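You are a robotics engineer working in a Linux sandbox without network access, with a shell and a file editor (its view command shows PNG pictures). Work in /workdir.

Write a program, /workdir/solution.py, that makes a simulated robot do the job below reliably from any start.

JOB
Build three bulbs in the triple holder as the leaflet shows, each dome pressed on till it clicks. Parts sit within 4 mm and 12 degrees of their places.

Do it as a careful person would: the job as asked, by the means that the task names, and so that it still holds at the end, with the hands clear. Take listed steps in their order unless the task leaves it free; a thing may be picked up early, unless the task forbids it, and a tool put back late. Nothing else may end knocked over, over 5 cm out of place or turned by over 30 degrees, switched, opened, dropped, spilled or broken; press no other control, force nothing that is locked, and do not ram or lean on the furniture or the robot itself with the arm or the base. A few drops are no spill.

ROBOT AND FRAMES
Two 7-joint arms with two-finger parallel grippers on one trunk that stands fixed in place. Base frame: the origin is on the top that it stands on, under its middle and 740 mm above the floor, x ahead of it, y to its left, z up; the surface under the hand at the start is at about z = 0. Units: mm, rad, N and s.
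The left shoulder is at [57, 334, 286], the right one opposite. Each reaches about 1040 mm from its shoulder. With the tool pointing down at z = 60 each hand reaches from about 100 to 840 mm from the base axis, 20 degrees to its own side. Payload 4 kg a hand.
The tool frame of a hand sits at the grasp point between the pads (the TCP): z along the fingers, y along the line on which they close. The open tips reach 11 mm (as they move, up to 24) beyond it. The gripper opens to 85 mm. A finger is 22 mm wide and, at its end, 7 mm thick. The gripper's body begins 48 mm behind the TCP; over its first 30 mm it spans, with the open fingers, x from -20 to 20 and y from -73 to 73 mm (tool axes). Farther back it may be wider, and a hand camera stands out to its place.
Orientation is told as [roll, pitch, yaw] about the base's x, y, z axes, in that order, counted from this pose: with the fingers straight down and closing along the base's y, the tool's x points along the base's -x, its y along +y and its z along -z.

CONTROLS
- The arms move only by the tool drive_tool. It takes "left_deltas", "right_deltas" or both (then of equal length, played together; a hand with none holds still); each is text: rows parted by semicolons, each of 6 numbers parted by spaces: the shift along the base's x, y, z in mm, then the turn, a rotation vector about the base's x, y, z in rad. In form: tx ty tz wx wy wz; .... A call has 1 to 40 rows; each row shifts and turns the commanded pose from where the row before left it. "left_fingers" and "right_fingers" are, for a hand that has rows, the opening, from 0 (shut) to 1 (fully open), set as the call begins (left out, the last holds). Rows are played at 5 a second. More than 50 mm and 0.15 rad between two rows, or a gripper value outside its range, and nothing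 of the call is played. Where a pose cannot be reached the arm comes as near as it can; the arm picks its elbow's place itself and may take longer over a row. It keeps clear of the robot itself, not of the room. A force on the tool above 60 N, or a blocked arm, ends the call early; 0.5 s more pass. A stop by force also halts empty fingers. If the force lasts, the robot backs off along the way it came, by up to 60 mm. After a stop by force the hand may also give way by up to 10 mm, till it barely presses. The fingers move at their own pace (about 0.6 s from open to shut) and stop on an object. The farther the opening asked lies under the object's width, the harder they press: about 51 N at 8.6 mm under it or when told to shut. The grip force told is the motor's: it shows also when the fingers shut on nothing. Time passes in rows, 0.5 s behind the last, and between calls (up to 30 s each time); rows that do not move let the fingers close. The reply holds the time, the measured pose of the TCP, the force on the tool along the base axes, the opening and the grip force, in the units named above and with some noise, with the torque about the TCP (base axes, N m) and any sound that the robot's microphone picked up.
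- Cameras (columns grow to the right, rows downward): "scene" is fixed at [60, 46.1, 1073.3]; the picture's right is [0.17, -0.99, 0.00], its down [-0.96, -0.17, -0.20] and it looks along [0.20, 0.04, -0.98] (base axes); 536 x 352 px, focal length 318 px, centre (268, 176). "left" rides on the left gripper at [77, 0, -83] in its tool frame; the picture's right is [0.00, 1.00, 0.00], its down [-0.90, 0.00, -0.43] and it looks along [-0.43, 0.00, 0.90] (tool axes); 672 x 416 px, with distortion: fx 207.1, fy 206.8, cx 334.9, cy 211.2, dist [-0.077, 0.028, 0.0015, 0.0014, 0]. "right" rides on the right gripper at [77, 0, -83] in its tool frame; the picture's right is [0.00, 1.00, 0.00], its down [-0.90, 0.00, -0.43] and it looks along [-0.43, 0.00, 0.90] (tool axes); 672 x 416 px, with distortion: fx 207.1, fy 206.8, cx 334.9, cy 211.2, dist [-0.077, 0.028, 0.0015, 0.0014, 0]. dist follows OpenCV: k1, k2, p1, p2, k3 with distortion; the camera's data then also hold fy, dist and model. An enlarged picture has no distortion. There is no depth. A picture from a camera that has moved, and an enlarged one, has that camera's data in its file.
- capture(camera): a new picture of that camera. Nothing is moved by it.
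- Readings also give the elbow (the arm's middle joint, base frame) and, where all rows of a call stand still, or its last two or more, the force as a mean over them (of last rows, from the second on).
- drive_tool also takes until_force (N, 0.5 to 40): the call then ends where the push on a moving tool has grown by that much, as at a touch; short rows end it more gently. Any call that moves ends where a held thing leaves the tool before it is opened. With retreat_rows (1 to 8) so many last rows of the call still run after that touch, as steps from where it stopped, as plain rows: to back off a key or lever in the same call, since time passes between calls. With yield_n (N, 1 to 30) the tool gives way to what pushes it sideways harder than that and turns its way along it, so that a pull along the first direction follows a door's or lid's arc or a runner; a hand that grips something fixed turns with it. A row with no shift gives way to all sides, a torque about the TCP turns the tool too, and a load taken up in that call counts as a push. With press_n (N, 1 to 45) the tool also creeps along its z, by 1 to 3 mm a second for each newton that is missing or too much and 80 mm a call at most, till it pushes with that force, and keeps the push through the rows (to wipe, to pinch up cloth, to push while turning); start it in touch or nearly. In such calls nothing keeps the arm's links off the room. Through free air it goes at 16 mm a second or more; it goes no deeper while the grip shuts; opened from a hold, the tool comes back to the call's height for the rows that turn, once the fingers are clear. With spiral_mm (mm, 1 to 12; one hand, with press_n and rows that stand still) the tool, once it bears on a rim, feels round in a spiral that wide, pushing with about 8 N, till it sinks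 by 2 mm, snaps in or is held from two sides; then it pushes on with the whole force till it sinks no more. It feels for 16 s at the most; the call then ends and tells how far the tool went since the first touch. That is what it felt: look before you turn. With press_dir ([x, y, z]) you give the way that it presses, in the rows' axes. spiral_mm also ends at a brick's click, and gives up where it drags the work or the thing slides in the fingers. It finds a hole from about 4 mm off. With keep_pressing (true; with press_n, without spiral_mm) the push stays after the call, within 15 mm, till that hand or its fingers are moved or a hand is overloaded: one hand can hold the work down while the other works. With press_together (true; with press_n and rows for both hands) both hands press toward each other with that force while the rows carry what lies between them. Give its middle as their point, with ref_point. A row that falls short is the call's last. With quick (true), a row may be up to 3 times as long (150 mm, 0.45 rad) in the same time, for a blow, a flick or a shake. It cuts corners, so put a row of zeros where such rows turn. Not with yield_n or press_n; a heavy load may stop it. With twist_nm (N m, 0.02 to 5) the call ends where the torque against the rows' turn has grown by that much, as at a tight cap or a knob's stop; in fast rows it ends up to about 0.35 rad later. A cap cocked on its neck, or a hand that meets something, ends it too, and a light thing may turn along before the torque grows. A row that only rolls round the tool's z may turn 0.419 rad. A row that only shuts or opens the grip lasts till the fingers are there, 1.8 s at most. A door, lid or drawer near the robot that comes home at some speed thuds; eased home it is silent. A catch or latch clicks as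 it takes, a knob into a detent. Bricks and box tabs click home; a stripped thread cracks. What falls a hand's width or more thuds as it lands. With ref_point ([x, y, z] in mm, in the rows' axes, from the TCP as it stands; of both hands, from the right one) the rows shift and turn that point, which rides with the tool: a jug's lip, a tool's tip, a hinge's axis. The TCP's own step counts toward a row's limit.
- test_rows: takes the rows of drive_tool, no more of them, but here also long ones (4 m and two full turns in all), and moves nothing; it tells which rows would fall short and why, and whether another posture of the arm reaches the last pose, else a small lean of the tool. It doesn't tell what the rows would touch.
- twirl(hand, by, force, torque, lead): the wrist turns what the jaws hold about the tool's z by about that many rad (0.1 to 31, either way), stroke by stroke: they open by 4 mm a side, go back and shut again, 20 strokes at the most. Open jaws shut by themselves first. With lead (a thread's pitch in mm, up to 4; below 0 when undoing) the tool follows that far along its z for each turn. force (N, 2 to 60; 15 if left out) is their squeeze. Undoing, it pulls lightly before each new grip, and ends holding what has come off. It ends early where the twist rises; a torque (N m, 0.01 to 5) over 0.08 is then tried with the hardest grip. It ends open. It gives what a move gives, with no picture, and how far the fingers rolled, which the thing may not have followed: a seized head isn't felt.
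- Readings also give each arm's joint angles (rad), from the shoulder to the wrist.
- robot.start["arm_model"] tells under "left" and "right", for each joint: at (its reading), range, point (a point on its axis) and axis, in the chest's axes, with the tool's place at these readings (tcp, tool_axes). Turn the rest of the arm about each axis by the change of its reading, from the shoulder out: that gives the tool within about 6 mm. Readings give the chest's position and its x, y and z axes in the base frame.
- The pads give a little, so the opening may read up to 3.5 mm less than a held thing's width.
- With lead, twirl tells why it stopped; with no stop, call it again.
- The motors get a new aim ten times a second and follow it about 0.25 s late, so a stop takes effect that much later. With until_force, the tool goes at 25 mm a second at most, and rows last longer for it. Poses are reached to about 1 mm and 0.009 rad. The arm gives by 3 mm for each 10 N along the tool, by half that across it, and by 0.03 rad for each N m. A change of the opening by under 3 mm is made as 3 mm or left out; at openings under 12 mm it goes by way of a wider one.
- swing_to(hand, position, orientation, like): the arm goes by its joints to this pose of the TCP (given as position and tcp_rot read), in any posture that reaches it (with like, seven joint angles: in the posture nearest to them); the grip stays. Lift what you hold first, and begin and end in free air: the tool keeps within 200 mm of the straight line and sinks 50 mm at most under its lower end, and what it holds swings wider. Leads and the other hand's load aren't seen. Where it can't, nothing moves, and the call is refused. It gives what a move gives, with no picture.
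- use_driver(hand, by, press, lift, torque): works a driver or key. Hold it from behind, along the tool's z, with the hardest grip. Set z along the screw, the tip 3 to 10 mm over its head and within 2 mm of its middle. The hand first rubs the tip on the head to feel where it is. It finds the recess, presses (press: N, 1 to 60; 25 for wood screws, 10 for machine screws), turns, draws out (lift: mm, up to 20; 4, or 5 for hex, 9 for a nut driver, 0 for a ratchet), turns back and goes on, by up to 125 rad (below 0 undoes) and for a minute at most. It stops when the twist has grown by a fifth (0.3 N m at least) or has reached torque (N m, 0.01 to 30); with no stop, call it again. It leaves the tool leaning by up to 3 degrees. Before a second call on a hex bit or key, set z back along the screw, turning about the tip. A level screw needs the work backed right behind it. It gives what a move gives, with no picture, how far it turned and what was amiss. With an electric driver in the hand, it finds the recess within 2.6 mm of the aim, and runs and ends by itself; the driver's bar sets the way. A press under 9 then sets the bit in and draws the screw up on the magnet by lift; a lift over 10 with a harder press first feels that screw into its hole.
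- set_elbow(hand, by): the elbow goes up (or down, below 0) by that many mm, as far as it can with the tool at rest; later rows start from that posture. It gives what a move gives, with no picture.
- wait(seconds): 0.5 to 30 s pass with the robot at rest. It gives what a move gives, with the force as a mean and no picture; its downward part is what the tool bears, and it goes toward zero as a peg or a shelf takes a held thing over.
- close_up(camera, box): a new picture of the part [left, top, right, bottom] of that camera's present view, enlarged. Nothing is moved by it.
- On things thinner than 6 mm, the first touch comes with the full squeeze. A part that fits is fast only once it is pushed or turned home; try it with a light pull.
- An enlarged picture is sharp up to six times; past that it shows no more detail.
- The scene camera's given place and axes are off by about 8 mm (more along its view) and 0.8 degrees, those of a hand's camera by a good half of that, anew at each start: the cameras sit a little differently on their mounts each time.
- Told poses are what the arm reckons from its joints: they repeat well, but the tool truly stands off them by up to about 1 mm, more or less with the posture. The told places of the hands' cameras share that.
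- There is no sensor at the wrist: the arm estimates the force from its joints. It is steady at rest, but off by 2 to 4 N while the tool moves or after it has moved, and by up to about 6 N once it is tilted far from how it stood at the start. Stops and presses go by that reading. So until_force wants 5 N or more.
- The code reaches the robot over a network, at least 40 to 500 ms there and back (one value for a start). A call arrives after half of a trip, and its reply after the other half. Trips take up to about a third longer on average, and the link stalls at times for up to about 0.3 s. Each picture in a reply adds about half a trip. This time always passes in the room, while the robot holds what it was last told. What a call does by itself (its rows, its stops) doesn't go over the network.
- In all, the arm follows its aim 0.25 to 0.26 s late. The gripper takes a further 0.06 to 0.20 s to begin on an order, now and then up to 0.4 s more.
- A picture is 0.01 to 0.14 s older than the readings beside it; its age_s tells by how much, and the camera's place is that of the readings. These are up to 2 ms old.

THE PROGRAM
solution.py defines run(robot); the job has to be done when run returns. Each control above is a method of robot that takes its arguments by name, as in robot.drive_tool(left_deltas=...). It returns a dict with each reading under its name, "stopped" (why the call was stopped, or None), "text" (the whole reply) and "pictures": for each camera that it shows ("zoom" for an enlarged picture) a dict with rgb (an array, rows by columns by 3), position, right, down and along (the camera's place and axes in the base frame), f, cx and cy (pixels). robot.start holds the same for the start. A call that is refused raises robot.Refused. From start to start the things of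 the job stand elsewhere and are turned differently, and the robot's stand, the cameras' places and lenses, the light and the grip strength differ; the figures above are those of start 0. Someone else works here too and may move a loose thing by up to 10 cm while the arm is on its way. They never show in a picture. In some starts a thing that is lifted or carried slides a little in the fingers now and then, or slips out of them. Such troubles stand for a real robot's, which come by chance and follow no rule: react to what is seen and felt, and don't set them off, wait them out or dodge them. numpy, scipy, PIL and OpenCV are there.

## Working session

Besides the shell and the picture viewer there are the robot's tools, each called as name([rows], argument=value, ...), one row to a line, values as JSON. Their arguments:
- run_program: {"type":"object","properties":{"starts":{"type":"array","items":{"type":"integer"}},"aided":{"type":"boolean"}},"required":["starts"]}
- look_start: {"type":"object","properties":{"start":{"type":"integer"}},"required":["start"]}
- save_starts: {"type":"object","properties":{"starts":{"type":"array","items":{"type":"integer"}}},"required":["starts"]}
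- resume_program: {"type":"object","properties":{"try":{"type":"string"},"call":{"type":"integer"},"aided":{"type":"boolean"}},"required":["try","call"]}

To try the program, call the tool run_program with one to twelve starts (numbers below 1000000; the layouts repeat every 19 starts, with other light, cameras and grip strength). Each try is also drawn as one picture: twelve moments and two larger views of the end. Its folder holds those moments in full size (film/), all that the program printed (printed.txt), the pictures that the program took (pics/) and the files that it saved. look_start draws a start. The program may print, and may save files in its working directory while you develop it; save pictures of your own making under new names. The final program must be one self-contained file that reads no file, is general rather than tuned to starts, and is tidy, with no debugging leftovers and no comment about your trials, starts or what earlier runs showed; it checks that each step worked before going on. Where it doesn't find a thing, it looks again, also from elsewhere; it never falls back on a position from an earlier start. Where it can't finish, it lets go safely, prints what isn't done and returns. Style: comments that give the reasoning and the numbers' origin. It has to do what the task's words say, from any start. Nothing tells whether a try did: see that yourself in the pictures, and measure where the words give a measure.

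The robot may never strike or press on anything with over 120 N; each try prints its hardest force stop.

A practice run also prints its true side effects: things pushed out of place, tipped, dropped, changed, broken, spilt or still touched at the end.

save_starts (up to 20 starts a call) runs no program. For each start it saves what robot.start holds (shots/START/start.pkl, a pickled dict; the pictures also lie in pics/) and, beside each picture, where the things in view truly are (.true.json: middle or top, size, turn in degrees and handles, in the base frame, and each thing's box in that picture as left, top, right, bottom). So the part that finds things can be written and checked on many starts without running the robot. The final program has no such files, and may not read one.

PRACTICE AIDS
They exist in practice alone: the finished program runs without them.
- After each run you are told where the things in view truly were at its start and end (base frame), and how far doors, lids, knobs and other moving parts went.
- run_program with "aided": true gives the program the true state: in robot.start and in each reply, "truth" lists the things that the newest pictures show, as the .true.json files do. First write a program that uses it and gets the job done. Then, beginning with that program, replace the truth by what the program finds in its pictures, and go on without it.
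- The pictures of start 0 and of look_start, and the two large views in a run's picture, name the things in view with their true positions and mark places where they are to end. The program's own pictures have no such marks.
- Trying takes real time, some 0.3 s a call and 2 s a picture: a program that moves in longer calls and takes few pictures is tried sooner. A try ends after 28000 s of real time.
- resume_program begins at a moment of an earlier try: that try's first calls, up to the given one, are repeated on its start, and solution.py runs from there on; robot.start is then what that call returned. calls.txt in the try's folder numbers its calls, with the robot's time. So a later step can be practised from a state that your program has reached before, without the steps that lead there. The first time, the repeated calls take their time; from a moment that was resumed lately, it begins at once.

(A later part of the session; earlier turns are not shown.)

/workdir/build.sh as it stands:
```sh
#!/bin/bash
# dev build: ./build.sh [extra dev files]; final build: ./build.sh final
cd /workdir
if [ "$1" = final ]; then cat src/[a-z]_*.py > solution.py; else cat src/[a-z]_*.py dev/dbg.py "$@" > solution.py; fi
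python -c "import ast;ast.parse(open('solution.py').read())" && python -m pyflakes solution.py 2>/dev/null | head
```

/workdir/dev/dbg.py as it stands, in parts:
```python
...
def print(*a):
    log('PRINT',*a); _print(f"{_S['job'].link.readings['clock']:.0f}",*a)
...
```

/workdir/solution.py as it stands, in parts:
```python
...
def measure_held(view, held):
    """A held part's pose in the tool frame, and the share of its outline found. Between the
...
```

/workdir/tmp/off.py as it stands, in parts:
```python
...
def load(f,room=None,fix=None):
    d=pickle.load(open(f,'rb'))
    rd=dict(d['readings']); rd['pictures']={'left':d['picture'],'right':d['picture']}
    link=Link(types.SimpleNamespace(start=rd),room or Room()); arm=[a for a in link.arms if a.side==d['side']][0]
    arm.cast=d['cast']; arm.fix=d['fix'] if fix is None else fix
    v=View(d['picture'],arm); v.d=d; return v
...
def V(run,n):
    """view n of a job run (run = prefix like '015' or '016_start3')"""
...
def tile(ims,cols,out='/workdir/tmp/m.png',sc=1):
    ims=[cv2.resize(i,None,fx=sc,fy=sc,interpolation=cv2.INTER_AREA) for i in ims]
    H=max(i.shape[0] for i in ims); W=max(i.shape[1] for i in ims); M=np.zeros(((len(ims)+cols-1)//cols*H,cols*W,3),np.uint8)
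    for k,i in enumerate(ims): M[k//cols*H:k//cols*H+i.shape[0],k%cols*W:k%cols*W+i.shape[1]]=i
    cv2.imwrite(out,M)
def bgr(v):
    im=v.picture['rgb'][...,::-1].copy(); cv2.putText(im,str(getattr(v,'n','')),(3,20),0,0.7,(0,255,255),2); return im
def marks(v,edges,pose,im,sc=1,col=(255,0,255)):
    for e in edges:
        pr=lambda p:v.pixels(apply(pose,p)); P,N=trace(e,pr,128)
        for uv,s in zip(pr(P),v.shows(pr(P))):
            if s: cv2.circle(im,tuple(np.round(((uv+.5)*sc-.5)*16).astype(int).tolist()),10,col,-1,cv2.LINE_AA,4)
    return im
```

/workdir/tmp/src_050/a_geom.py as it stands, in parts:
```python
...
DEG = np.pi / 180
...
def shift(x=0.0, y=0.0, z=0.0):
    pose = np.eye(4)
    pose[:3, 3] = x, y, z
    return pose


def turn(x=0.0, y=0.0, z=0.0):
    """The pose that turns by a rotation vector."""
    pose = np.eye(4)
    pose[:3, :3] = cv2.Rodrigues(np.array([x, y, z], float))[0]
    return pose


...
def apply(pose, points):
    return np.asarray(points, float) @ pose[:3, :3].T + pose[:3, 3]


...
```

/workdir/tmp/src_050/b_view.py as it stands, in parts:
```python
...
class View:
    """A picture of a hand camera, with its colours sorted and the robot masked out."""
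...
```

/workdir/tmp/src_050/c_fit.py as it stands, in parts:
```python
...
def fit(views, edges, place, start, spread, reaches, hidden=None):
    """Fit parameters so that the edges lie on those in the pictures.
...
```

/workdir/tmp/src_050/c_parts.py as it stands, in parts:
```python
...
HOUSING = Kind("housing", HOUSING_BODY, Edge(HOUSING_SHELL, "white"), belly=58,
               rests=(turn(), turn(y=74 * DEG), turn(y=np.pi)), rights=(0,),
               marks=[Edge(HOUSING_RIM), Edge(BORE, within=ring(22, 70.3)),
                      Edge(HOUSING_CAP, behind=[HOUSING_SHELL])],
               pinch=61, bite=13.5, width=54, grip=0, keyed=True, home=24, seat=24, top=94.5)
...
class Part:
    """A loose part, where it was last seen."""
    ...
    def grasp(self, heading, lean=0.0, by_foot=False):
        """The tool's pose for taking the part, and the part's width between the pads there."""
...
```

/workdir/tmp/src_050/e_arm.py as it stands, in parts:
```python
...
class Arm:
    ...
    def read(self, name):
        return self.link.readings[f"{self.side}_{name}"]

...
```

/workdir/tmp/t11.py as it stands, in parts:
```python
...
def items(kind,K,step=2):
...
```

View /workdir/tmp/m.png

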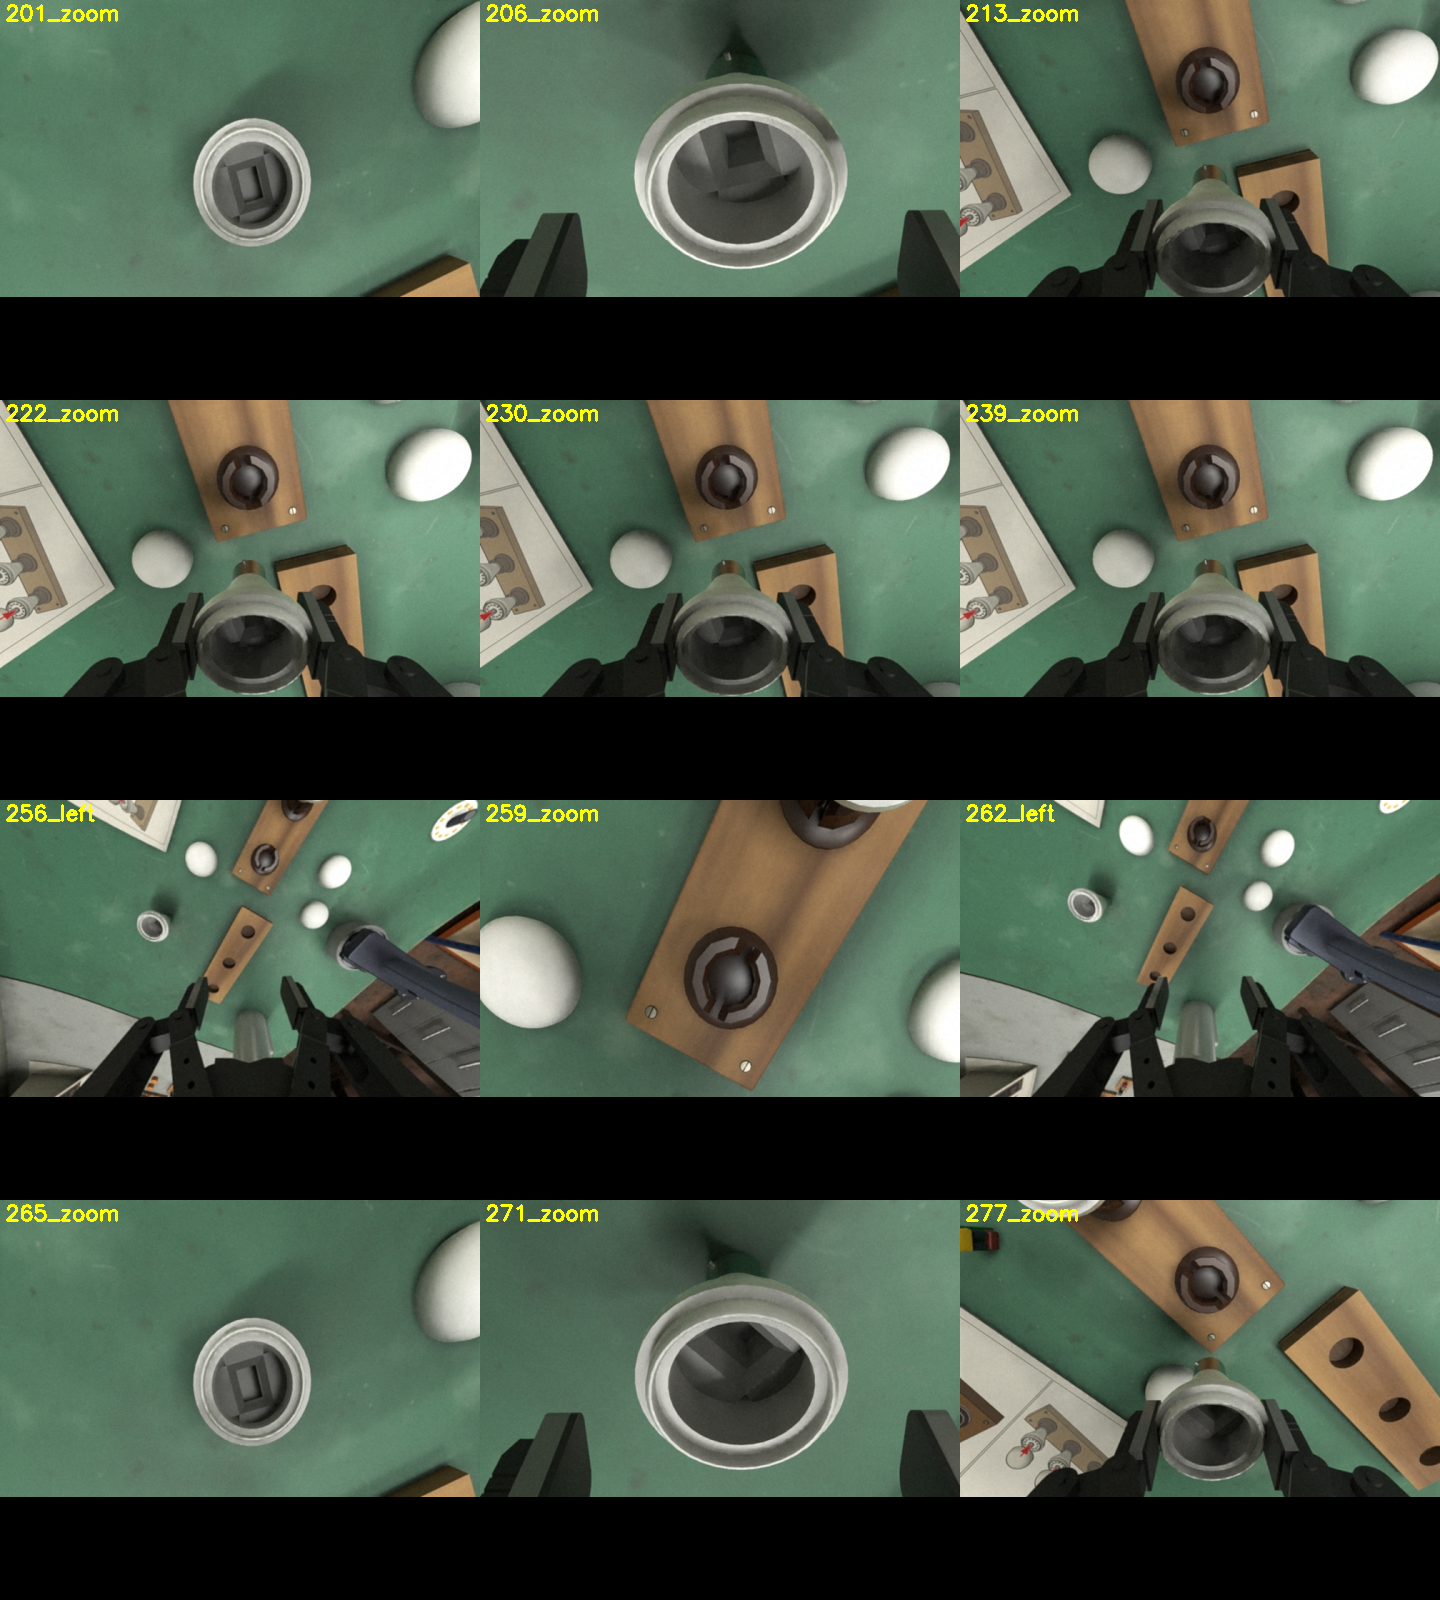

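```bash
cd /workdir && grep -n "def measure_held" -A48 src/c_parts.py; cat tmp/off.py; grep -n "class View" -A40 src/b_view.py; for n in 206 213 222 277; do cat runs/050_start150/pics/${n}_zoom.json; echo; done
```

```text
220:def measure_held(view, held):
221-    """A held part's pose in the tool frame, and the share of its outline found. Between the
222-    pads it can only slide, and tilt about the line on which they close."""
223-    pinch = shift(*apply(held.pose, [0, 0, held.kind.pinch]))
224-
225-    def moved(x):
226-        return shift(*x[:3]) @ pinch @ turn(y=x[3]) @ np.linalg.inv(pinch) @ held.pose
227-
228-    # A dome is thin, and the grip makes it oval.
229-    squeeze = np.diag([1, view.arm.gap / DOME.width if held.kind is DOME else 1, 1, 1])
230-
231-    def best_fit(spread, tilts):
232-        return max((fit([view], held.kind.marks, lambda x: (view.tool @ squeeze @ moved(x), None),
233-                        [across, 0, 0, tilt], spread, (3, 2, 1, 0.6), lambda _: view.fingers)
234-                    for across, tilt in itertools.product((0, -4, 4, -8, 8), tilts)),
235-                   key=lambda result: result[1] - 0.015 * np.abs(result[0] * [1, 1, 1, 30]).sum())
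236-
237-    # One picture tells depth and tilt poorly. They are better known from when the part was taken,
238-    # unless a change in them explains clearly more of the outline.
239-    x, share = best_fit([3, 1, 0.1, 0.002], [0])
240-    slid, slid_share = best_fit([3, 1, 3, 0.03], [0, -0.2, 0.2])
241-    return (moved(slid), slid_share) if slid_share > share + 0.08 else (moved(x), share)
242-
243-
244-def is_home(view, kind, axis):
245-    """Whether a picture from above shows a part in its place in the socket with this axis."""
246-    home = axis @ shift(z=kind.home)
247-    edges = kind.marks if kind is PLATE else [kind.edge]
248-    x, share = fit([view], edges, lambda x: (home @ shift(*x[:3]) @ turn(z=x[3]), None),
249-                   [0, 0, 0, 0], [1, 1, 2, 0.05], (2, 1, 0.6))
250-    if kind is PLATE and diodes(view, home) < 0.5:
251-        return False
252-    return share > 0.6 and np.hypot(x[0], x[1]) < 2.5 and abs(x[2]) < 2.5
253-
254-
255-def is_empty(view, axis):
256-    """Whether a picture from above shows no white rim over the socket with this axis."""
257-    return sample(view.white, view.pixels(apply(axis, ring(24, HOUSING.top - 4)))).mean() < 0.25
258-
259-
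260-def diodes(view, pose):
261-    """From 0 to 1, how clearly a plate's ring of yellow diodes shows."""
262-    uv = view.pixels(apply(pose, ring(15.5, 2, 48)))
263-    return ramp(np.percentile(sample(view.yellow + view.wood, uv), 80), 0.02, 0.2)
264-
265-
266-def inner_match(view, kind, pose):
267-    """From 0 to about 1, how well what lies inside an outline suits that part lying that way."""
268-    def look(field, points):
import glob,pickle,json,types,time,sys,os
src=''.join(open(f).read() for f in sorted(glob.glob('/workdir/src/[a-z]_*.py')))
exec(compile(src,'/workdir/tmp/all.py','exec')); open('/workdir/tmp/all.py','w').write(src)
np.set_printoptions(precision=2,suppress=True,linewidth=170)
EXTRA={0:[('lamp driver',185,-191,170)],1:[('diode plate',131,-651,0)],5:[('lamp driver',111,-398,-18)],8:[('lamp driver',86,-419,-176)],15:[('lamp driver',122,-441,7),('housing board',205,159,-63)],17:[('diode plate',126,-470,0)]}
def truth(s):
    s%=19; th={}
    for c in('scene','left','right'):
        for t in json.load(open(f'/workdir/shots/{s}/pics/000_{c}.true.json'))['things']: th[(t['name'],*t['centre'][:2])]=t['yaw']
    return [(*k,v) for k,v in th.items()]+EXTRA.get(s,[])
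NAME={'housing':'bulb housing','driver':'lamp driver','diode plate':'diode plate','dome':'bulb dome'}
def rundir(s): return glob.glob(f'/workdir/runs/01[234]_start{s}')[0]
def load(f,room=None,fix=None):
    d=pickle.load(open(f,'rb'))
    rd=dict(d['readings']); rd['pictures']={'left':d['picture'],'right':d['picture']}
    link=Link(types.SimpleNamespace(start=rd),room or Room()); arm=[a for a in link.arms if a.side==d['side']][0]
    arm.cast=d['cast']; arm.fix=d['fix'] if fix is None else fix
    v=View(d['picture'],arm); v.d=d; return v
def overlay(v,sets,sc=1,col=(255,0,255),im=None):
    if im is None: im=cv2.resize(v.picture['rgb'],None,fx=sc,fy=sc,interpolation=cv2.INTER_CUBIC)[...,::-1].copy()
    for P in sets:
        P=P[v.depth(P)>5]
        if len(P)<3: continue
        uv=v.pixels(P); uv=uv[hull_of(uv)]
        cv2.polylines(im,[np.round(((uv+.5)*sc-.5)*16).astype(np.int32)],True,col,1,cv2.LINE_AA,4)
    return im
def survey(s):
    room=Room(); R=rundir(s)
    V=[load(f,room) for f in sorted(glob.glob(R+'/start_*.pkl'))+sorted(glob.glob(R+'/sv*.pkl'))]
    for v in V: room.add_floor(v)
    return room,V
KN={k.name:k for k in KINDS}
def V(run,n):
    """view n of a job run (run = prefix like '015' or '016_start3')"""
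    R=glob.glob(f'/workdir/runs/{run}*')[0] if '_' not in run else f'/workdir/runs/{run}'
    d=pickle.load(open(f'{R}/v{n:03d}.pkl','rb')); d['picture']['rgb']=cv2.imdecode(d['picture'].pop('png'),1)[...,::-1].copy()
    room=Room(); r=d['room']; room.outline=r['outline']; room.leaflet=r['leaflet'] and Solid(*r['leaflet']); room.boards=[Solid(*b) for b in r['boards']]
    room.holder=r['holder']; room.built=r['built']; room.parts=[Part(KN[k],p) for k,p in r['parts']]
    rd=dict(d['readings']); rd['pictures']={'left':d['picture'],'right':d['picture']}
    link=Link(types.SimpleNamespace(start=rd),room); arm=[a for a in link.arms if a.side==d['side']][0]
    arm.cast=d['cast']; arm.fix=d['fix']; arm.holder=d['holder']
    if d['held']: arm.held=Part(KN[d['held'][0]],d['held'][1])
    v=View(d['picture'],arm); v.d=d; v.room=room; v.n=n; return v
def tile(ims,cols,out='/workdir/tmp/m.png',sc=1):
    ims=[cv2.resize(i,None,fx=sc,fy=sc,interpolation=cv2.INTER_AREA) for i in ims]
    H=max(i.shape[0] for i in ims); W=max(i.shape[1] for i in ims); M=np.zeros(((len(ims)+cols-1)//cols*H,cols*W,3),np.uint8)
    for k,i in enumerate(ims): M[k//cols*H:k//cols*H+i.shape[0],k%cols*W:k%cols*W+i.shape[1]]=i
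    cv2.imwrite(out,M)
def bgr(v):
    im=v.picture['rgb'][...,::-1].copy(); cv2.putText(im,str(getattr(v,'n','')),(3,20),0,0.7,(0,255,255),2); return im
def marks(v,edges,pose,im,sc=1,col=(255,0,255)):
    for e in edges:
        pr=lambda p:v.pixels(apply(pose,p)); P,N=trace(e,pr,128)
        for uv,s in zip(pr(P),v.shows(pr(P))):
            if s: cv2.circle(im,tuple(np.round(((uv+.5)*sc-.5)*16).astype(int).tolist()),10,col,-1,cv2.LINE_AA,4)
    return im
32:class View:
33-    """A picture of a hand camera, with its colours sorted and the robot masked out."""
34-
35-    def __init__(self, picture, arm):
36-        self.picture, self.arm, self.tool = picture, arm, arm.pose
37-        self.rgb = picture["rgb"].astype(np.float32)
38-        smooth = cv2.GaussianBlur(self.rgb, (0, 0), 0.7)
39-        hue = hues(smooth) - arm.cast
40-        green, warm = hue[..., 0], hue[..., 1]
41-        self.light = smooth.mean(-1)
42-        # Each ramp lies midway between two materials, as (green, warm): white (0, 0.05),
43-        # top (0.36, -0.11), wood (-0.25, 0.6), yellow (-0.15, 1.4), red (-1.0, 1.2).
44-        self.green = ramp(green, 0.10, 0.26) * ramp(self.light, 12, 24)
45-        self.wood = ramp(warm, 0.25, 0.45) * ramp(-green, 0.05, 0.15)
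46-        self.white = (ramp(green, 0.28, 0.08) * ramp(warm, 0.5, 0.2) * ramp(-green, 0.25, 0.1)
47-                      * ramp(self.light, 25, 55))
48-        # Wood in deep shadow is as warm as yellow is, so the darker a pixel, the more it must show.
49-        self.yellow = ramp(green + warm - 9 / (self.light + 1), 0.3, 0.65) * ramp(green, 0.3, 0.15)
50-        self.red = ramp(-green, 0.2, 0.6)
51-        # Bright for wood, dark for the top and the sockets, and linear, so edges stay in place.
52-        self.ruddy = (self.rgb[..., 0] - 0.6 * self.rgb[..., 1]) / 40
53-        self.fingers = self.cover([apply(self.tool, piece) for piece in finger_pieces(arm.gap)], grow=2)
54-        self.robot = self.fingers | self.cover(arm.link.robot_pieces(arm), grow=2)
55-
56-    @cached_property
57-    def cheeks(self):
58-        """The yellow, filled in over the grey core that parts a driver's two cheeks."""
59-        middle = self.hit(np.array(self.light.shape[::-1]) / 2, 30)
60-        width = max(int(9 * self.scale(middle)) | 1, 3)
61-        joined = cv2.morphologyEx((self.yellow > 0.3).astype(np.uint8), cv2.MORPH_CLOSE, np.ones((width, width)))
62-        filled = np.zeros(joined.shape, np.float32)
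63-        for contour in cv2.findContours(joined, cv2.RETR_EXTERNAL, cv2.CHAIN_APPROX_SIMPLE)[0]:
64-            left, top, across, down = cv2.boundingRect(contour)
65-            if max(across, down) < 4 * width:
66-                peak = self.yellow[top:top + down, left:left + across].max()
67-                cv2.fillConvexPoly(filled, cv2.convexHull(contour), float(peak))
68-        return filled
69-
70-    def camera(self, fix=None):
71-        """The camera's place and axes; `fix` is its shift and turn on the mount."""
72-        fix = self.arm.fix if fix is None else fix
{"position": [426.7, 110.4, 190.3], "right": [-0.501, -0.8655, -0.0047], "down": [-0.7823, 0.4505, 0.4302], "along": [-0.3701, 0.2192, -0.9028], "f": 844.2, "cx": 336.1, "cy": 146.5, "age_s": 0.025}
{"position": [245.0, -57.0, 208.4], "right": [-0.9668, 0.2554, 0.0015], "down": [0.2313, 0.8729, 0.4296], "along": [0.1085, 0.4157, -0.9031], "f": 348.6, "cx": 339.2, "cy": 222.8, "age_s": 0.039}
{"position": [245.5, -56.8, 207.6], "right": [-0.967, 0.2545, 0.0005], "down": [0.2303, 0.874, 0.4279], "along": [0.1085, 0.414, -0.9038], "f": 337.0, "cx": 338.2, "cy": 215.4, "age_s": 0.034}
{"position": [236.1, -49.8, 208.4], "right": [-0.7061, 0.7081, 0.0015], "down": [0.6416, 0.6389, 0.4246], "along": [0.2997, 0.3008, -0.9054], "f": 350.1, "cx": 338.3, "cy": 223.7, "age_s": 0.02}
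```

```bash
cd /workdir && sed -n 1,80p src/c_parts.py; grep -n "def grasp" -B3 -A28 src/*.py | head -70
```

```text
# ---------------------------------------------------------------------------------------------
# The parts
# ---------------------------------------------------------------------------------------------

# Shapes as measured on the parts, each from the middle of its foot when upright. A housing's
# pins and its pocket's long side lie along its x, and so does a driver's long side.
HOUSING_CAP = lathe((11, 0), (11, 20))
HOUSING_NECK = lathe((12.2, 20), (17, 36))
HOUSING_CUP = lathe((17, 36), (27.1, 57.5), (27.1, 64))
HOUSING_LIP = lathe((23.5, 64), (23.3, 70.3))
HOUSING_RIM = lathe((27.15, 58.8), (27.15, 64), (23.2, 70.3))
HOUSING_SHELL = np.vstack([ring(11.5, 20), HOUSING_RIM])
HOUSING_BODY = np.vstack([HOUSING_CAP, HOUSING_CUP, ring(22, 47), ring(23.3, 70.3)])
HOUSING_SIDES = [Edge(HOUSING_CAP, behind=[HOUSING_NECK, HOUSING_CUP]),
                 Edge(HOUSING_NECK, behind=[HOUSING_CAP, HOUSING_CUP]),
                 Edge(HOUSING_CUP, "white", behind=[HOUSING_NECK, HOUSING_LIP]),
                 Edge(HOUSING_LIP, "white", behind=[HOUSING_CUP])]
HOUSING_END = Edge(ring(9.6, 0))
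BORE = ring(18.5, 66)
POCKET = [Edge(block(8.75, 5.77, 39.5), within=BORE), Edge(block(12.3, 9.6, 44.6), within=BORE)]
DRIVER_BLOCK = block(7, 5.08, 25.3, 36.8)  # two yellow cheeks
DRIVER_CORE = block(7.3, 3, 28.2, 38)
DRIVER_WAIST = block(4.5, 5, 9, 26)
DRIVER_FOOT = block(6.3, 4.9, 0.8, 8)
PLATE_DISC = lathe((21, 0), (21, 2))
PLATE_FACE = ring(20.9, 2.6)  # the disc's upper edge is sharper than its lower one
PLATE_POST = lathe((6.1, 2.6), (6.1, 16), (5.3, 16.6))
PLATE_TIP = ring(4.45, 16.7)
DOME_SHELL = lathe((27, 0), *((27 * np.cos(a), 9.5 + 23 * np.sin(a)) for a in np.arange(0, 90, 9) * DEG))


@dataclass(eq=False)
class Kind:
    name: str
    body: np.ndarray
    edge: Edge       # the outline by which it is found
    belly: float     # the height of that outline's middle
    rests: tuple     # the turns in which it can lie on the top, upright first
    rights: tuple    # tilts in degrees from which it falls back upright
    marks: list      # the outlines that show while it is held
    pinch: float     # the height at which the pads take it
    bite: float      # how far the fingertips go on below that
    width: float     # between the pads
    grip: float      # the opening to ask for
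    keyed: bool      # whether its turn matters in the holder
    home: float      # the height of its foot when it rests in the bulb
    seat: float      # the same when it is let go
    top: float       # the height of the bulb with this part in


HOUSING = Kind("housing", HOUSING_BODY, Edge(HOUSING_SHELL, "white"), belly=58,
               rests=(turn(), turn(y=74 * DEG), turn(y=np.pi)), rights=(0,),
               marks=[Edge(HOUSING_RIM), Edge(BORE, within=ring(22, 70.3)),
                      Edge(HOUSING_CAP, behind=[HOUSING_SHELL])],
               pinch=61, bite=13.5, width=54, grip=0, keyed=True, home=24, seat=24, top=94.5)
# A driver is held by its very end: fingers that go deep into a housing wedge in it. It is let
# go with its foot 3.5 mm inside the pocket and 8.5 mm inside the funnel, and drops home.
DRIVER = Kind("driver", block(8, 5, 0, 13, 26, 38), Edge(DRIVER_BLOCK, "cheeks"), belly=32,
              rests=(turn(), turn(x=np.pi / 2), turn(y=np.pi / 2)), rights=(0,),
              marks=[Edge(DRIVER_CORE), Edge(DRIVER_BLOCK, "cheeks", behind=[DRIVER_CORE]),
                     Edge(DRIVER_FOOT, "red", behind=[DRIVER_WAIST, DRIVER_BLOCK])],
              pinch=33, bite=3.75, width=10, grip=0, keyed=True, home=50, seat=60, top=94.5)
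PLATE = Kind("diode plate", np.vstack([PLATE_DISC, PLATE_POST]),
             Edge(PLATE_FACE, "white", behind=[lathe((5, 3), (5, 15))]), belly=2,
             rests=(turn(), turn(y=137 * DEG), turn(y=np.pi)), rights=(0, 30, 55),
             marks=[Edge(PLATE_FACE, behind=[PLATE_POST]), Edge(PLATE_POST), Edge(PLATE_TIP)],
             pinch=14, bite=9.75, width=12, grip=0, keyed=False, home=90, seat=90, top=106)
# A dome is thin: it gets about two thirds of the full grip.
DOME = Kind("dome", DOME_SHELL, Edge(DOME_SHELL, "white"), belly=11,
            rests=(turn(), turn(y=np.pi)), rights=(0, 41), marks=[Edge(DOME_SHELL)],
            pinch=10, bite=7, width=54, grip=48.5, keyed=False, home=88.5, seat=90, top=121)
KINDS = (HOUSING, DRIVER, PLATE, DOME)


def middle_of(kind, pose):
    """How far along its axis a part's outline has its middle. A lying housing's is a triangle."""
    return 47 if kind is HOUSING and abs(pose[2, 2]) < 0.97 else kind.belly


class Part:
src/c_parts.py-140-            return abs(np.cos(6 * angle)) * self.oriented
src/c_parts.py-141-        return abs(np.sin(2 * angle)) if self.kind is DRIVER or not self.upright else 0
src/c_parts.py-142-
src/c_parts.py:143:    def grasp(self, heading, lean=0.0, by_foot=False):
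src/c_parts.py-144-        """The tool's pose for taking the part, and the part's width between the pads there."""
src/c_parts.py-145-        kind, points = self.kind, self.points
src/c_parts.py-146-        # An overturned plate has to be taken by its rim; a standing one by its post, over the disc.
src/c_parts.py-147-        along = 7 if by_foot else kind.belly if kind is PLATE and not self.upright else kind.pinch
src/c_parts.py-148-        point = apply(self.pose, [0, 0, along])
src/c_parts.py-149-        floor = points[:, 2].min() + (4 if kind is PLATE and self.upright else 1.5)
src/c_parts.py-150-        # The more a finger leans, the nearer to its lower corner it has to take a low thing.
src/c_parts.py-151-        corner = 11 * np.clip(lean / (45 * DEG), -1, 1)
src/c_parts.py-152-        # A lying housing is round where the pads end, so they reach further down its sides.
src/c_parts.py-153-        bite = 18 if kind is HOUSING and self.lying else kind.bite
src/c_parts.py-154-        point[2] = max(point[2] - bite, floor + (11 - abs(corner)) * abs(np.sin(lean)))
src/c_parts.py-155-        x, y, z = apply(turn(z=-heading), points - point).T
src/c_parts.py-156-        between = y[(np.abs(x) < 12) & (z > 0)]
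src/c_parts.py-157-        width = np.ptp(between)
src/c_parts.py-158-        return (tool_pose(point, heading, lean) @ shift(corner, width / 2 - between.max(), -tip_reach(width)),
src/c_parts.py-159-                width)
src/c_parts.py-160-
src/c_parts.py-161-    def level(self):
src/c_parts.py-162-        """For a part posed in the tool frame, the hand's lean that sets it upright."""
src/c_parts.py-163-        return np.arctan2(self.pose[0, 2], -self.pose[2, 2])
src/c_parts.py-164-
src/c_parts.py-165-
src/c_parts.py-166-def refine(view, kind, pose, hidden, reaches=(4, 2, 1), propped=False):
src/c_parts.py-167-    """The pose of a part on the top, fitted in place and yaw, and the share of its outline found.
src/c_parts.py-168-    One that is propped on a board may have any tilt."""
src/c_parts.py-169-    middle, ground = shift(*apply(pose, [0, 0, kind.belly])), apply(pose, kind.body)[:, 2].min()
src/c_parts.py-170-
src/c_parts.py-171-    def place(x):
```

```bash
cd /workdir && cat > tmp/t55.py <<'EOF'
exec(open('/workdir/tmp/off.py').read())
base=V('049_start136',20)
def mk(R,n,side,gap=52):
    d=json.load(open(f'/workdir/runs/{R}/pics/{n}.json')); pic={k:(np.array(v,float) if isinstance(v,list) else v) for k,v in d.items()}
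    pic['rgb']=cv2.imread(f'/workdir/runs/{R}/pics/{n}.png')[...,::-1].copy()
    C=np.array([d['right'],d['down'],d['along']]).T; c,s=0.9032,0.4292
    T=np.array([[0,1,0],[-c,0,-s],[-s,0,c]]).T; Rm=Rotation.from_matrix(C@T.T).as_matrix()
    pose=np.eye(4); pose[:3,:3]=Rm; pose[:3,3]=np.array(d['position'])-Rm@[77,0,-83]
    arm=types.SimpleNamespace(pose=pose,cast=base.arm.cast*0,gap=gap,fix=np.zeros(6),link=types.SimpleNamespace(robot_pieces=lambda a:[]),side=side)
    return View(pic,arm)
if __name__=='__main__':
  ims=[]
  for n in ('090_zoom','117_zoom','213_zoom','222_zoom','239_zoom','277_zoom'):
    v=mk('050_start150',n,'left'); g,_=Part(HOUSING,np.eye(4)).grasp(0.0); held=Part(HOUSING,np.linalg.inv(g))
    pinch=shift(*apply(held.pose,[0,0,61]))
    moved=lambda x: shift(*x[:3])@pinch@turn(y=x[3])@np.linalg.inv(pinch)@held.pose
    out=[]
    for spread,tilts in (([3,1,.1,.002],[0]),([3,1,3,.03],[0,-.2,.2]),([5,1,5,.3],[0,-.1,.1,-.2,.2])):
        x,sh=max((fit([v],HOUSING.marks,lambda x:(v.tool@moved(x),None),[a,0,0,t],spread,(3,2,1,.6),lambda _:v.fingers) for a,t in itertools.product((0,-4,4,-8,8),tilts)),key=lambda r:r[1]-.015*np.abs(r[0]*[1,1,1,30]).sum()*(spread[0]<5))
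        print(n,spread,x[:3],'tilt deg',round(x[3]/DEG,1),'share',round(sh,2),'foot',moved(x)[:3,3]); out.append(x)
    if n[0]=='2':
        im=cv2.resize(bgr(v),None,fx=3,fy=3,interpolation=cv2.INTER_CUBIC)
        marks(v,HOUSING.marks,v.tool@moved(out[0]),im,3,(255,0,255)); marks(v,HOUSING.marks,v.tool@moved(out[2]),im,3,(0,255,255)); ims.append(im[600:1248,700:1400])
  tile(ims,2)
EOF
python tmp/t55.py
```

```text
090_zoom [3, 1, 0.1, 0.002] [-0.08  0.31  0.  ] tilt deg -0.0 share 0.3 foot [-0.09  0.31 67.95]
090_zoom [3, 1, 3, 0.03] [-0.75  0.07  1.22] tilt deg 0.2 share 0.37 foot [-0.48  0.07 69.17]
090_zoom [5, 1, 5, 0.3] [-0.87 -0.05  1.19] tilt deg 0.5 share 0.38 foot [-0.36 -0.05 69.14]
117_zoom [3, 1, 0.1, 0.002] [-0.02  0.12  0.02] tilt deg -0.0 share 0.5 foot [-0.03  0.12 67.97]
117_zoom [3, 1, 3, 0.03] [ 0.96  1.56 -5.98] tilt deg 12.2 share 0.7 foot [13.9   1.56 60.58]
117_zoom [5, 1, 5, 0.3] [-7.3   0.1   0.99] tilt deg -11.9 share 0.66 foot [-19.91   0.1   67.62]
213_zoom [3, 1, 0.1, 0.002] [2.91 0.71 0.01] tilt deg 0.0 share 0.48 foot [ 2.92  0.71 67.96]
213_zoom [3, 1, 3, 0.03] [-2.23 -1.1  -1.46] tilt deg -1.5 share 0.55 foot [-3.87 -1.1  66.46]
213_zoom [5, 1, 5, 0.3] [-2.11 -1.08 -1.59] tilt deg -1.6 share 0.59 foot [-3.78 -1.08 66.34]
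222_zoom [3, 1, 0.1, 0.002] [-3.11 -0.53  0.03] tilt deg -0.0 share 0.54 foot [-3.16 -0.53 67.97]
222_zoom [3, 1, 3, 0.03] [ 1.54 -0.9  -0.28] tilt deg -1.1 share 0.49 foot [ 0.4  -0.9  67.66]
222_zoom [5, 1, 5, 0.3] [10.4   0.28 -1.89] tilt deg -2.2 share 0.62 foot [ 8.01  0.28 66.01]
239_zoom [3, 1, 0.1, 0.002] [ 1.04 -1.35  0.  ] tilt deg -0.0 share 0.51 foot [ 1.03 -1.35 67.95]
239_zoom [3, 1, 3, 0.03] [ 3.76 -0.12 -0.14] tilt deg 3.7 share 0.56 foot [ 7.72 -0.12 67.68]
239_zoom [5, 1, 5, 0.3] [-3.32  0.63 -4.13] tilt deg 3.2 share 0.62 foot [ 0.03  0.63 63.73]
277_zoom [3, 1, 0.1, 0.002] [ 0.48  0.22 -0.01] tilt deg 0.0 share 0.5 foot [ 0.48  0.22 67.94]
277_zoom [3, 1, 3, 0.03] [-0.41  0.49  1.13] tilt deg -11.6 share 0.65 foot [-12.68   0.49  67.83]
277_zoom [5, 1, 5, 0.3] [-5.58 -0.29  1.44] tilt deg 1.3 share 0.65 foot [-4.18 -0.29 69.38]
```

View /workdir/tmp/m.png

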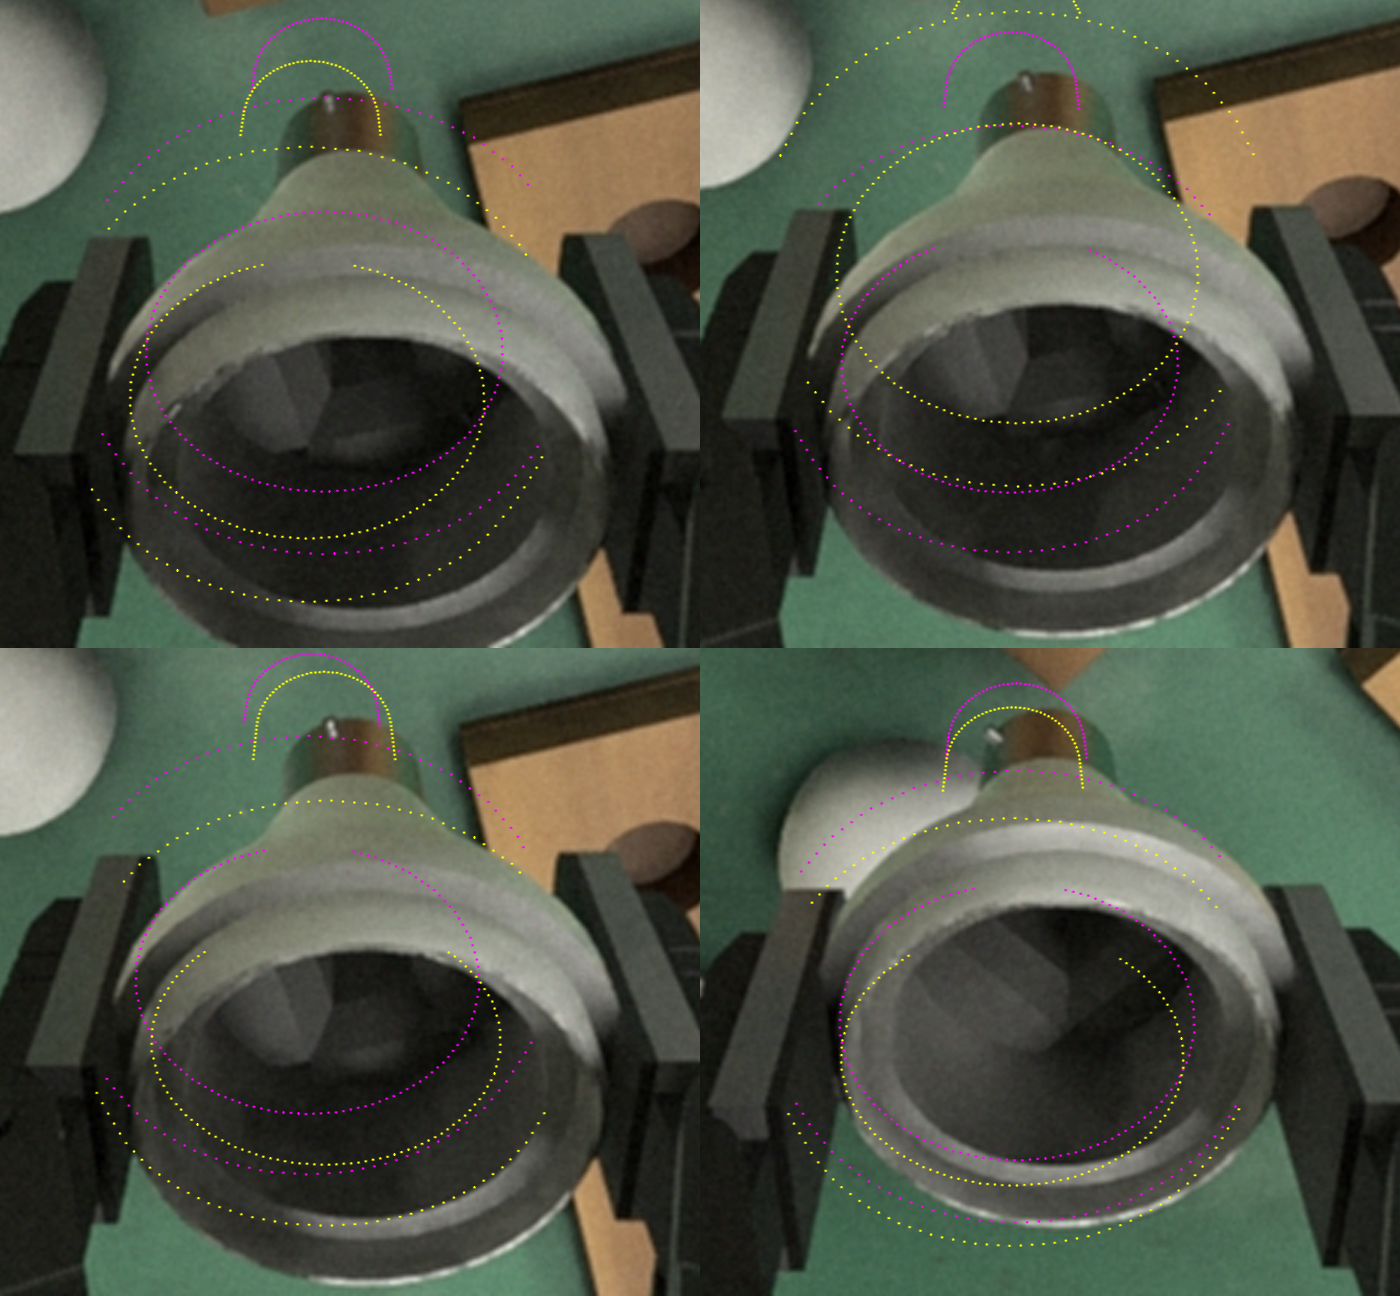

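```bash
cd /workdir && ./build.sh && cat tmp/lg.sh
```

```text
#!/bin/bash
# lg.sh RUN from to [width]: log between sim times
awk -v a=$2 -v b=$3 '{t=$1+0; if ($1 ~ /^[0-9]+\.[0-9]$/) cur=t} cur>=a && cur<=b' /workdir/runs/$1*/log.txt | sed -E 's/stopped in row ([0-9]+) \([a-z]+ hand\): the force on the tool changed.*told/TOUCH\1/; s/z\[0.0, 0.0, 1.0\]//g; s/  cpu0\.[0-9]//' | cut -c1-${4:-170}
```

run_program(starts=[150,155], aided=false)

```text
start 150: the program ran to its end; ended at 839 s after 561 calls; force stops 0; side effects: none; picture: runs/051_start150/film.png
truly, at the start (base frame, mm): bulb housing middle [36.0, 201.0, 35.0], turned 115.0 degrees; lamp driver middle [322.0, -222.0, 19.0], turned -77.0 degrees; diode plate middle [19.0, -221.0, 8.0], turned -104.0 degrees; bulb housing middle [370.0, 158.0, 35.0], turned 13.0 degrees; lamp driver middle [344.0, -172.0, 19.0], turned -153.0 degrees; diode plate middle [391.0, -460.0, 8.0], turned 9.0 degrees; bulb housing middle [170.0, -198.0, 35.0], turned -65.0 degrees; lamp driver middle [297.0, -403.0, 19.0], turned 166.0 degrees; bulb dome middle [111.0, -5.0, 16.0], turned 178.0 degrees; bulb dome middle [130.0, -84.0, 16.0], turned -91.0 degrees; bulb dome middle [346.0, 16.0, 16.0], turned -126.0 degrees; leaflet middle [505.0, -175.0, 133.0], turned -90.0 degrees; housing board middle [210.0, 170.0, 11.0], turned -90.0 degrees
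truly, at the end (base frame, mm): bulb housing middle [250.0, -35.0, 59.0], turned 90.0 degrees; bulb housing middle [250.0, -125.0, 59.0], turned -90.0 degrees; diode plate middle [250.0, -126.0, 98.0], turned 70.0 degrees; bulb housing middle [250.0, -215.0, 59.0], turned -89.0 degrees; diode plate middle [251.0, -34.0, 98.0], turned -114.0 degrees; bulb dome middle [250.0, -125.0, 104.0], turned 179.0 degrees; bulb dome middle [250.0, -215.0, 104.0], turned -63.0 degrees; bulb dome middle [250.0, -35.0, 104.0], turned -128.0 degrees; driver board block middle [200.0, -400.0, 9.0], turned -90.0 degrees
832 All three bulbs are built.
filled [4, 4, 4] views 89 calls 378 cpu 62 wall 855

start 155: the program ran to its end; ended at 813 s after 521 calls; force stops 0; side effects: none; picture: runs/051_start155/film.png
truly, at the start (base frame, mm): bulb housing middle [322.0, 115.0, 35.0], turned -149.0 degrees; lamp driver middle [362.0, -178.0, 19.0], turned 25.0 degrees; diode plate middle [289.0, -551.0, 8.0], turned -122.0 degrees; bulb housing middle [301.0, -17.0, 35.0], turned -121.0 degrees; lamp driver middle [175.0, -168.0, 19.0], turned 163.0 degrees; diode plate middle [368.0, -380.0, 8.0], turned 11.0 degrees; bulb housing middle [90.0, -130.0, 35.0], turned -99.0 degrees; lamp driver middle [389.0, -513.0, 19.0], turned 178.0 degrees; diode plate middle [130.0, -639.0, 8.0], turned 142.0 degrees; bulb dome middle [379.0, 225.0, 16.0], turned -44.0 degrees; bulb dome middle [289.0, 244.0, 16.0], turned 108.0 degrees; bulb dome middle [68.0, 100.0, 16.0], turned -35.0 degrees; leaflet middle [538.0, -178.0, 133.0], turned -92.0 degrees; housing board middle [210.0, 70.0, 11.0], turned -90.0 degrees
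truly, at the end (base frame, mm): bulb housing middle [250.0, -135.0, 59.0], turned -89.0 degrees; bulb housing middle [250.0, -314.0, 59.0], turned -90.0 degrees; bulb dome middle [250.0, -225.0, 104.0], turned -44.0 degrees; bulb dome middle [250.0, -135.0, 104.0], turned 79.0 degrees; bulb dome middle [250.0, -314.0, 104.0], turned 175.0 degrees; driver board block middle [200.0, -500.0, 9.0], turned -90.0 degrees
474 Trying again: a diode plate has moved.
806 All three bulbs are built.
filled [4, 4, 4] views 87 calls 348 cpu 53 wall 805
```

```bash
cd /workdir && ./build.sh final && cmp solution.py tmp/final_050.py; cat > tmp/t55.py <<'EOF'
exec(open('/workdir/tmp/off.py').read())
vs=[V('051_start150',n) for n in range(15,36)]
base=[v for v in vs if v.arm.side=='left' and v.arm.held is not None and v.arm.held.kind is HOUSING][-1]
print('base',base.n,base.arm.fix,base.arm.gap,base.arm.held.pose[:3,3],base.tool[:3,3],base.picture['position'])
Cb=np.array([base.picture[k] for k in ('right','down','along')]).T
T=base.tool[:3,:3].T@Cb; off=base.tool[:3,:3].T@(np.array(base.picture['position'])-base.tool[:3,3]); print(off)
def mk(R,n,gap):
    d=json.load(open(f'/workdir/runs/{R}/pics/{n}.json')); pic={k:(np.array(v,float) if isinstance(v,list) else v) for k,v in d.items()}
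    pic['rgb']=cv2.imread(f'/workdir/runs/{R}/pics/{n}.png')[...,::-1].copy()
    C=np.array([d['right'],d['down'],d['along']]).T; Rm=Rotation.from_matrix(C@T.T).as_matrix()
    pose=np.eye(4); pose[:3,:3]=Rm; pose[:3,3]=np.array(d['position'])-Rm@off
    arm=types.SimpleNamespace(pose=pose,cast=base.arm.cast,gap=gap,fix=base.arm.fix,link=types.SimpleNamespace(robot_pieces=lambda a:[]),side='left')
    return View(pic,arm)
if __name__=='__main__':
  ims=[]
  for n in ('213_zoom','222_zoom','239_zoom','277_zoom'):
    v=mk('050_start150',n,base.arm.gap); g,_=Part(HOUSING,np.eye(4)).grasp(0.0); held=Part(HOUSING,np.linalg.inv(g))
    pinch=shift(*apply(held.pose,[0,0,61]))
    moved=lambda x: shift(*x[:3])@pinch@turn(y=x[3])@np.linalg.inv(pinch)@held.pose
    out=[]
    for spread,tilts,zs in (([3,1,.1,.002],[0],[0]),([3,1,3,.03],[0,-.2,.2],[0]),([5,1,5,.3],[0,-.2,.2],[0,-5,-10])):
        x,sh=max((fit([v],HOUSING.marks,lambda x:(v.tool@moved(x),None),[a,0,z,t],spread,(3,2,1,.6),lambda _:v.fingers) for a,t,z in itertools.product((0,-4,4,-8,8),tilts,zs)),key=lambda r:r[1]-.015*np.abs(r[0]*[1,1,1,30]).sum()*(spread[0]<5))
        print(n,spread,x[:3],'tilt deg',round(x[3]/DEG,1),'share',round(sh,2),'foot',moved(x)[:3,3]); out.append(x)
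    im=cv2.resize(bgr(v),None,fx=3,fy=3,interpolation=cv2.INTER_CUBIC)
    marks(v,HOUSING.marks,v.tool@measure_held(v,held)[0],im,3,(255,0,255)); marks(v,HOUSING.marks,v.tool@moved(out[2]),im,3,(0,255,255)); ims.append(im[600:1248,700:1400])
  tile(ims,2,sc=.8)
EOF
python tmp/t55.py
```

```text
base 33 [-3.21 -2.94 -6.4  -0.    0.01 -0.01] 51.7 [-0.32  0.   69.  ] [265.4  17.2 126.9] [245.8 -57.2 209.4]
[ 76.94  -0.55 -82.5 ]
213_zoom [3, 1, 0.1, 0.002] [-5.84 -0.02  0.04] tilt deg -0.0 share 0.62 foot [-5.85 -0.02 67.99]
213_zoom [3, 1, 3, 0.03] [-6.7  -0.14  1.12] tilt deg 0.0 share 0.61 foot [-6.66 -0.14 69.07]
213_zoom [5, 1, 5, 0.3] [-3.85 -0.19 -9.95] tilt deg 2.8 share 0.89 foot [-0.91 -0.19 57.93]
222_zoom [3, 1, 0.1, 0.002] [-6.07  0.13  0.03] tilt deg -0.0 share 0.65 foot [-6.09  0.13 67.98]
222_zoom [3, 1, 3, 0.03] [-6.66  0.25  0.92] tilt deg -0.5 share 0.59 foot [-7.22  0.25 68.87]
222_zoom [5, 1, 5, 0.3] [-3.85 -0.16 -9.93] tilt deg 2.1 share 0.92 foot [-1.57 -0.16 57.98]
239_zoom [3, 1, 0.1, 0.002] [-5.84  0.28  0.01] tilt deg -0.0 share 0.66 foot [-5.86  0.28 67.96]
239_zoom [3, 1, 3, 0.03] [-6.44  0.11  0.79] tilt deg -0.8 share 0.67 foot [-7.25  0.11 68.73]
239_zoom [5, 1, 5, 0.3] [-3.97 -0.24 -9.95] tilt deg 2.2 share 0.93 foot [-1.62 -0.24 57.95]
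277_zoom [3, 1, 0.1, 0.002] [ 0.68 -0.38  0.02] tilt deg -0.0 share 0.88 foot [ 0.63 -0.38 67.96]
277_zoom [3, 1, 3, 0.03] [ 0.47 -0.34  0.28] tilt deg -0.6 share 0.9 foot [-0.16 -0.34 68.23]
277_zoom [5, 1, 5, 0.3] [ 0.46 -0.34  0.29] tilt deg -0.6 share 0.9 foot [-0.17 -0.34 68.23]
```

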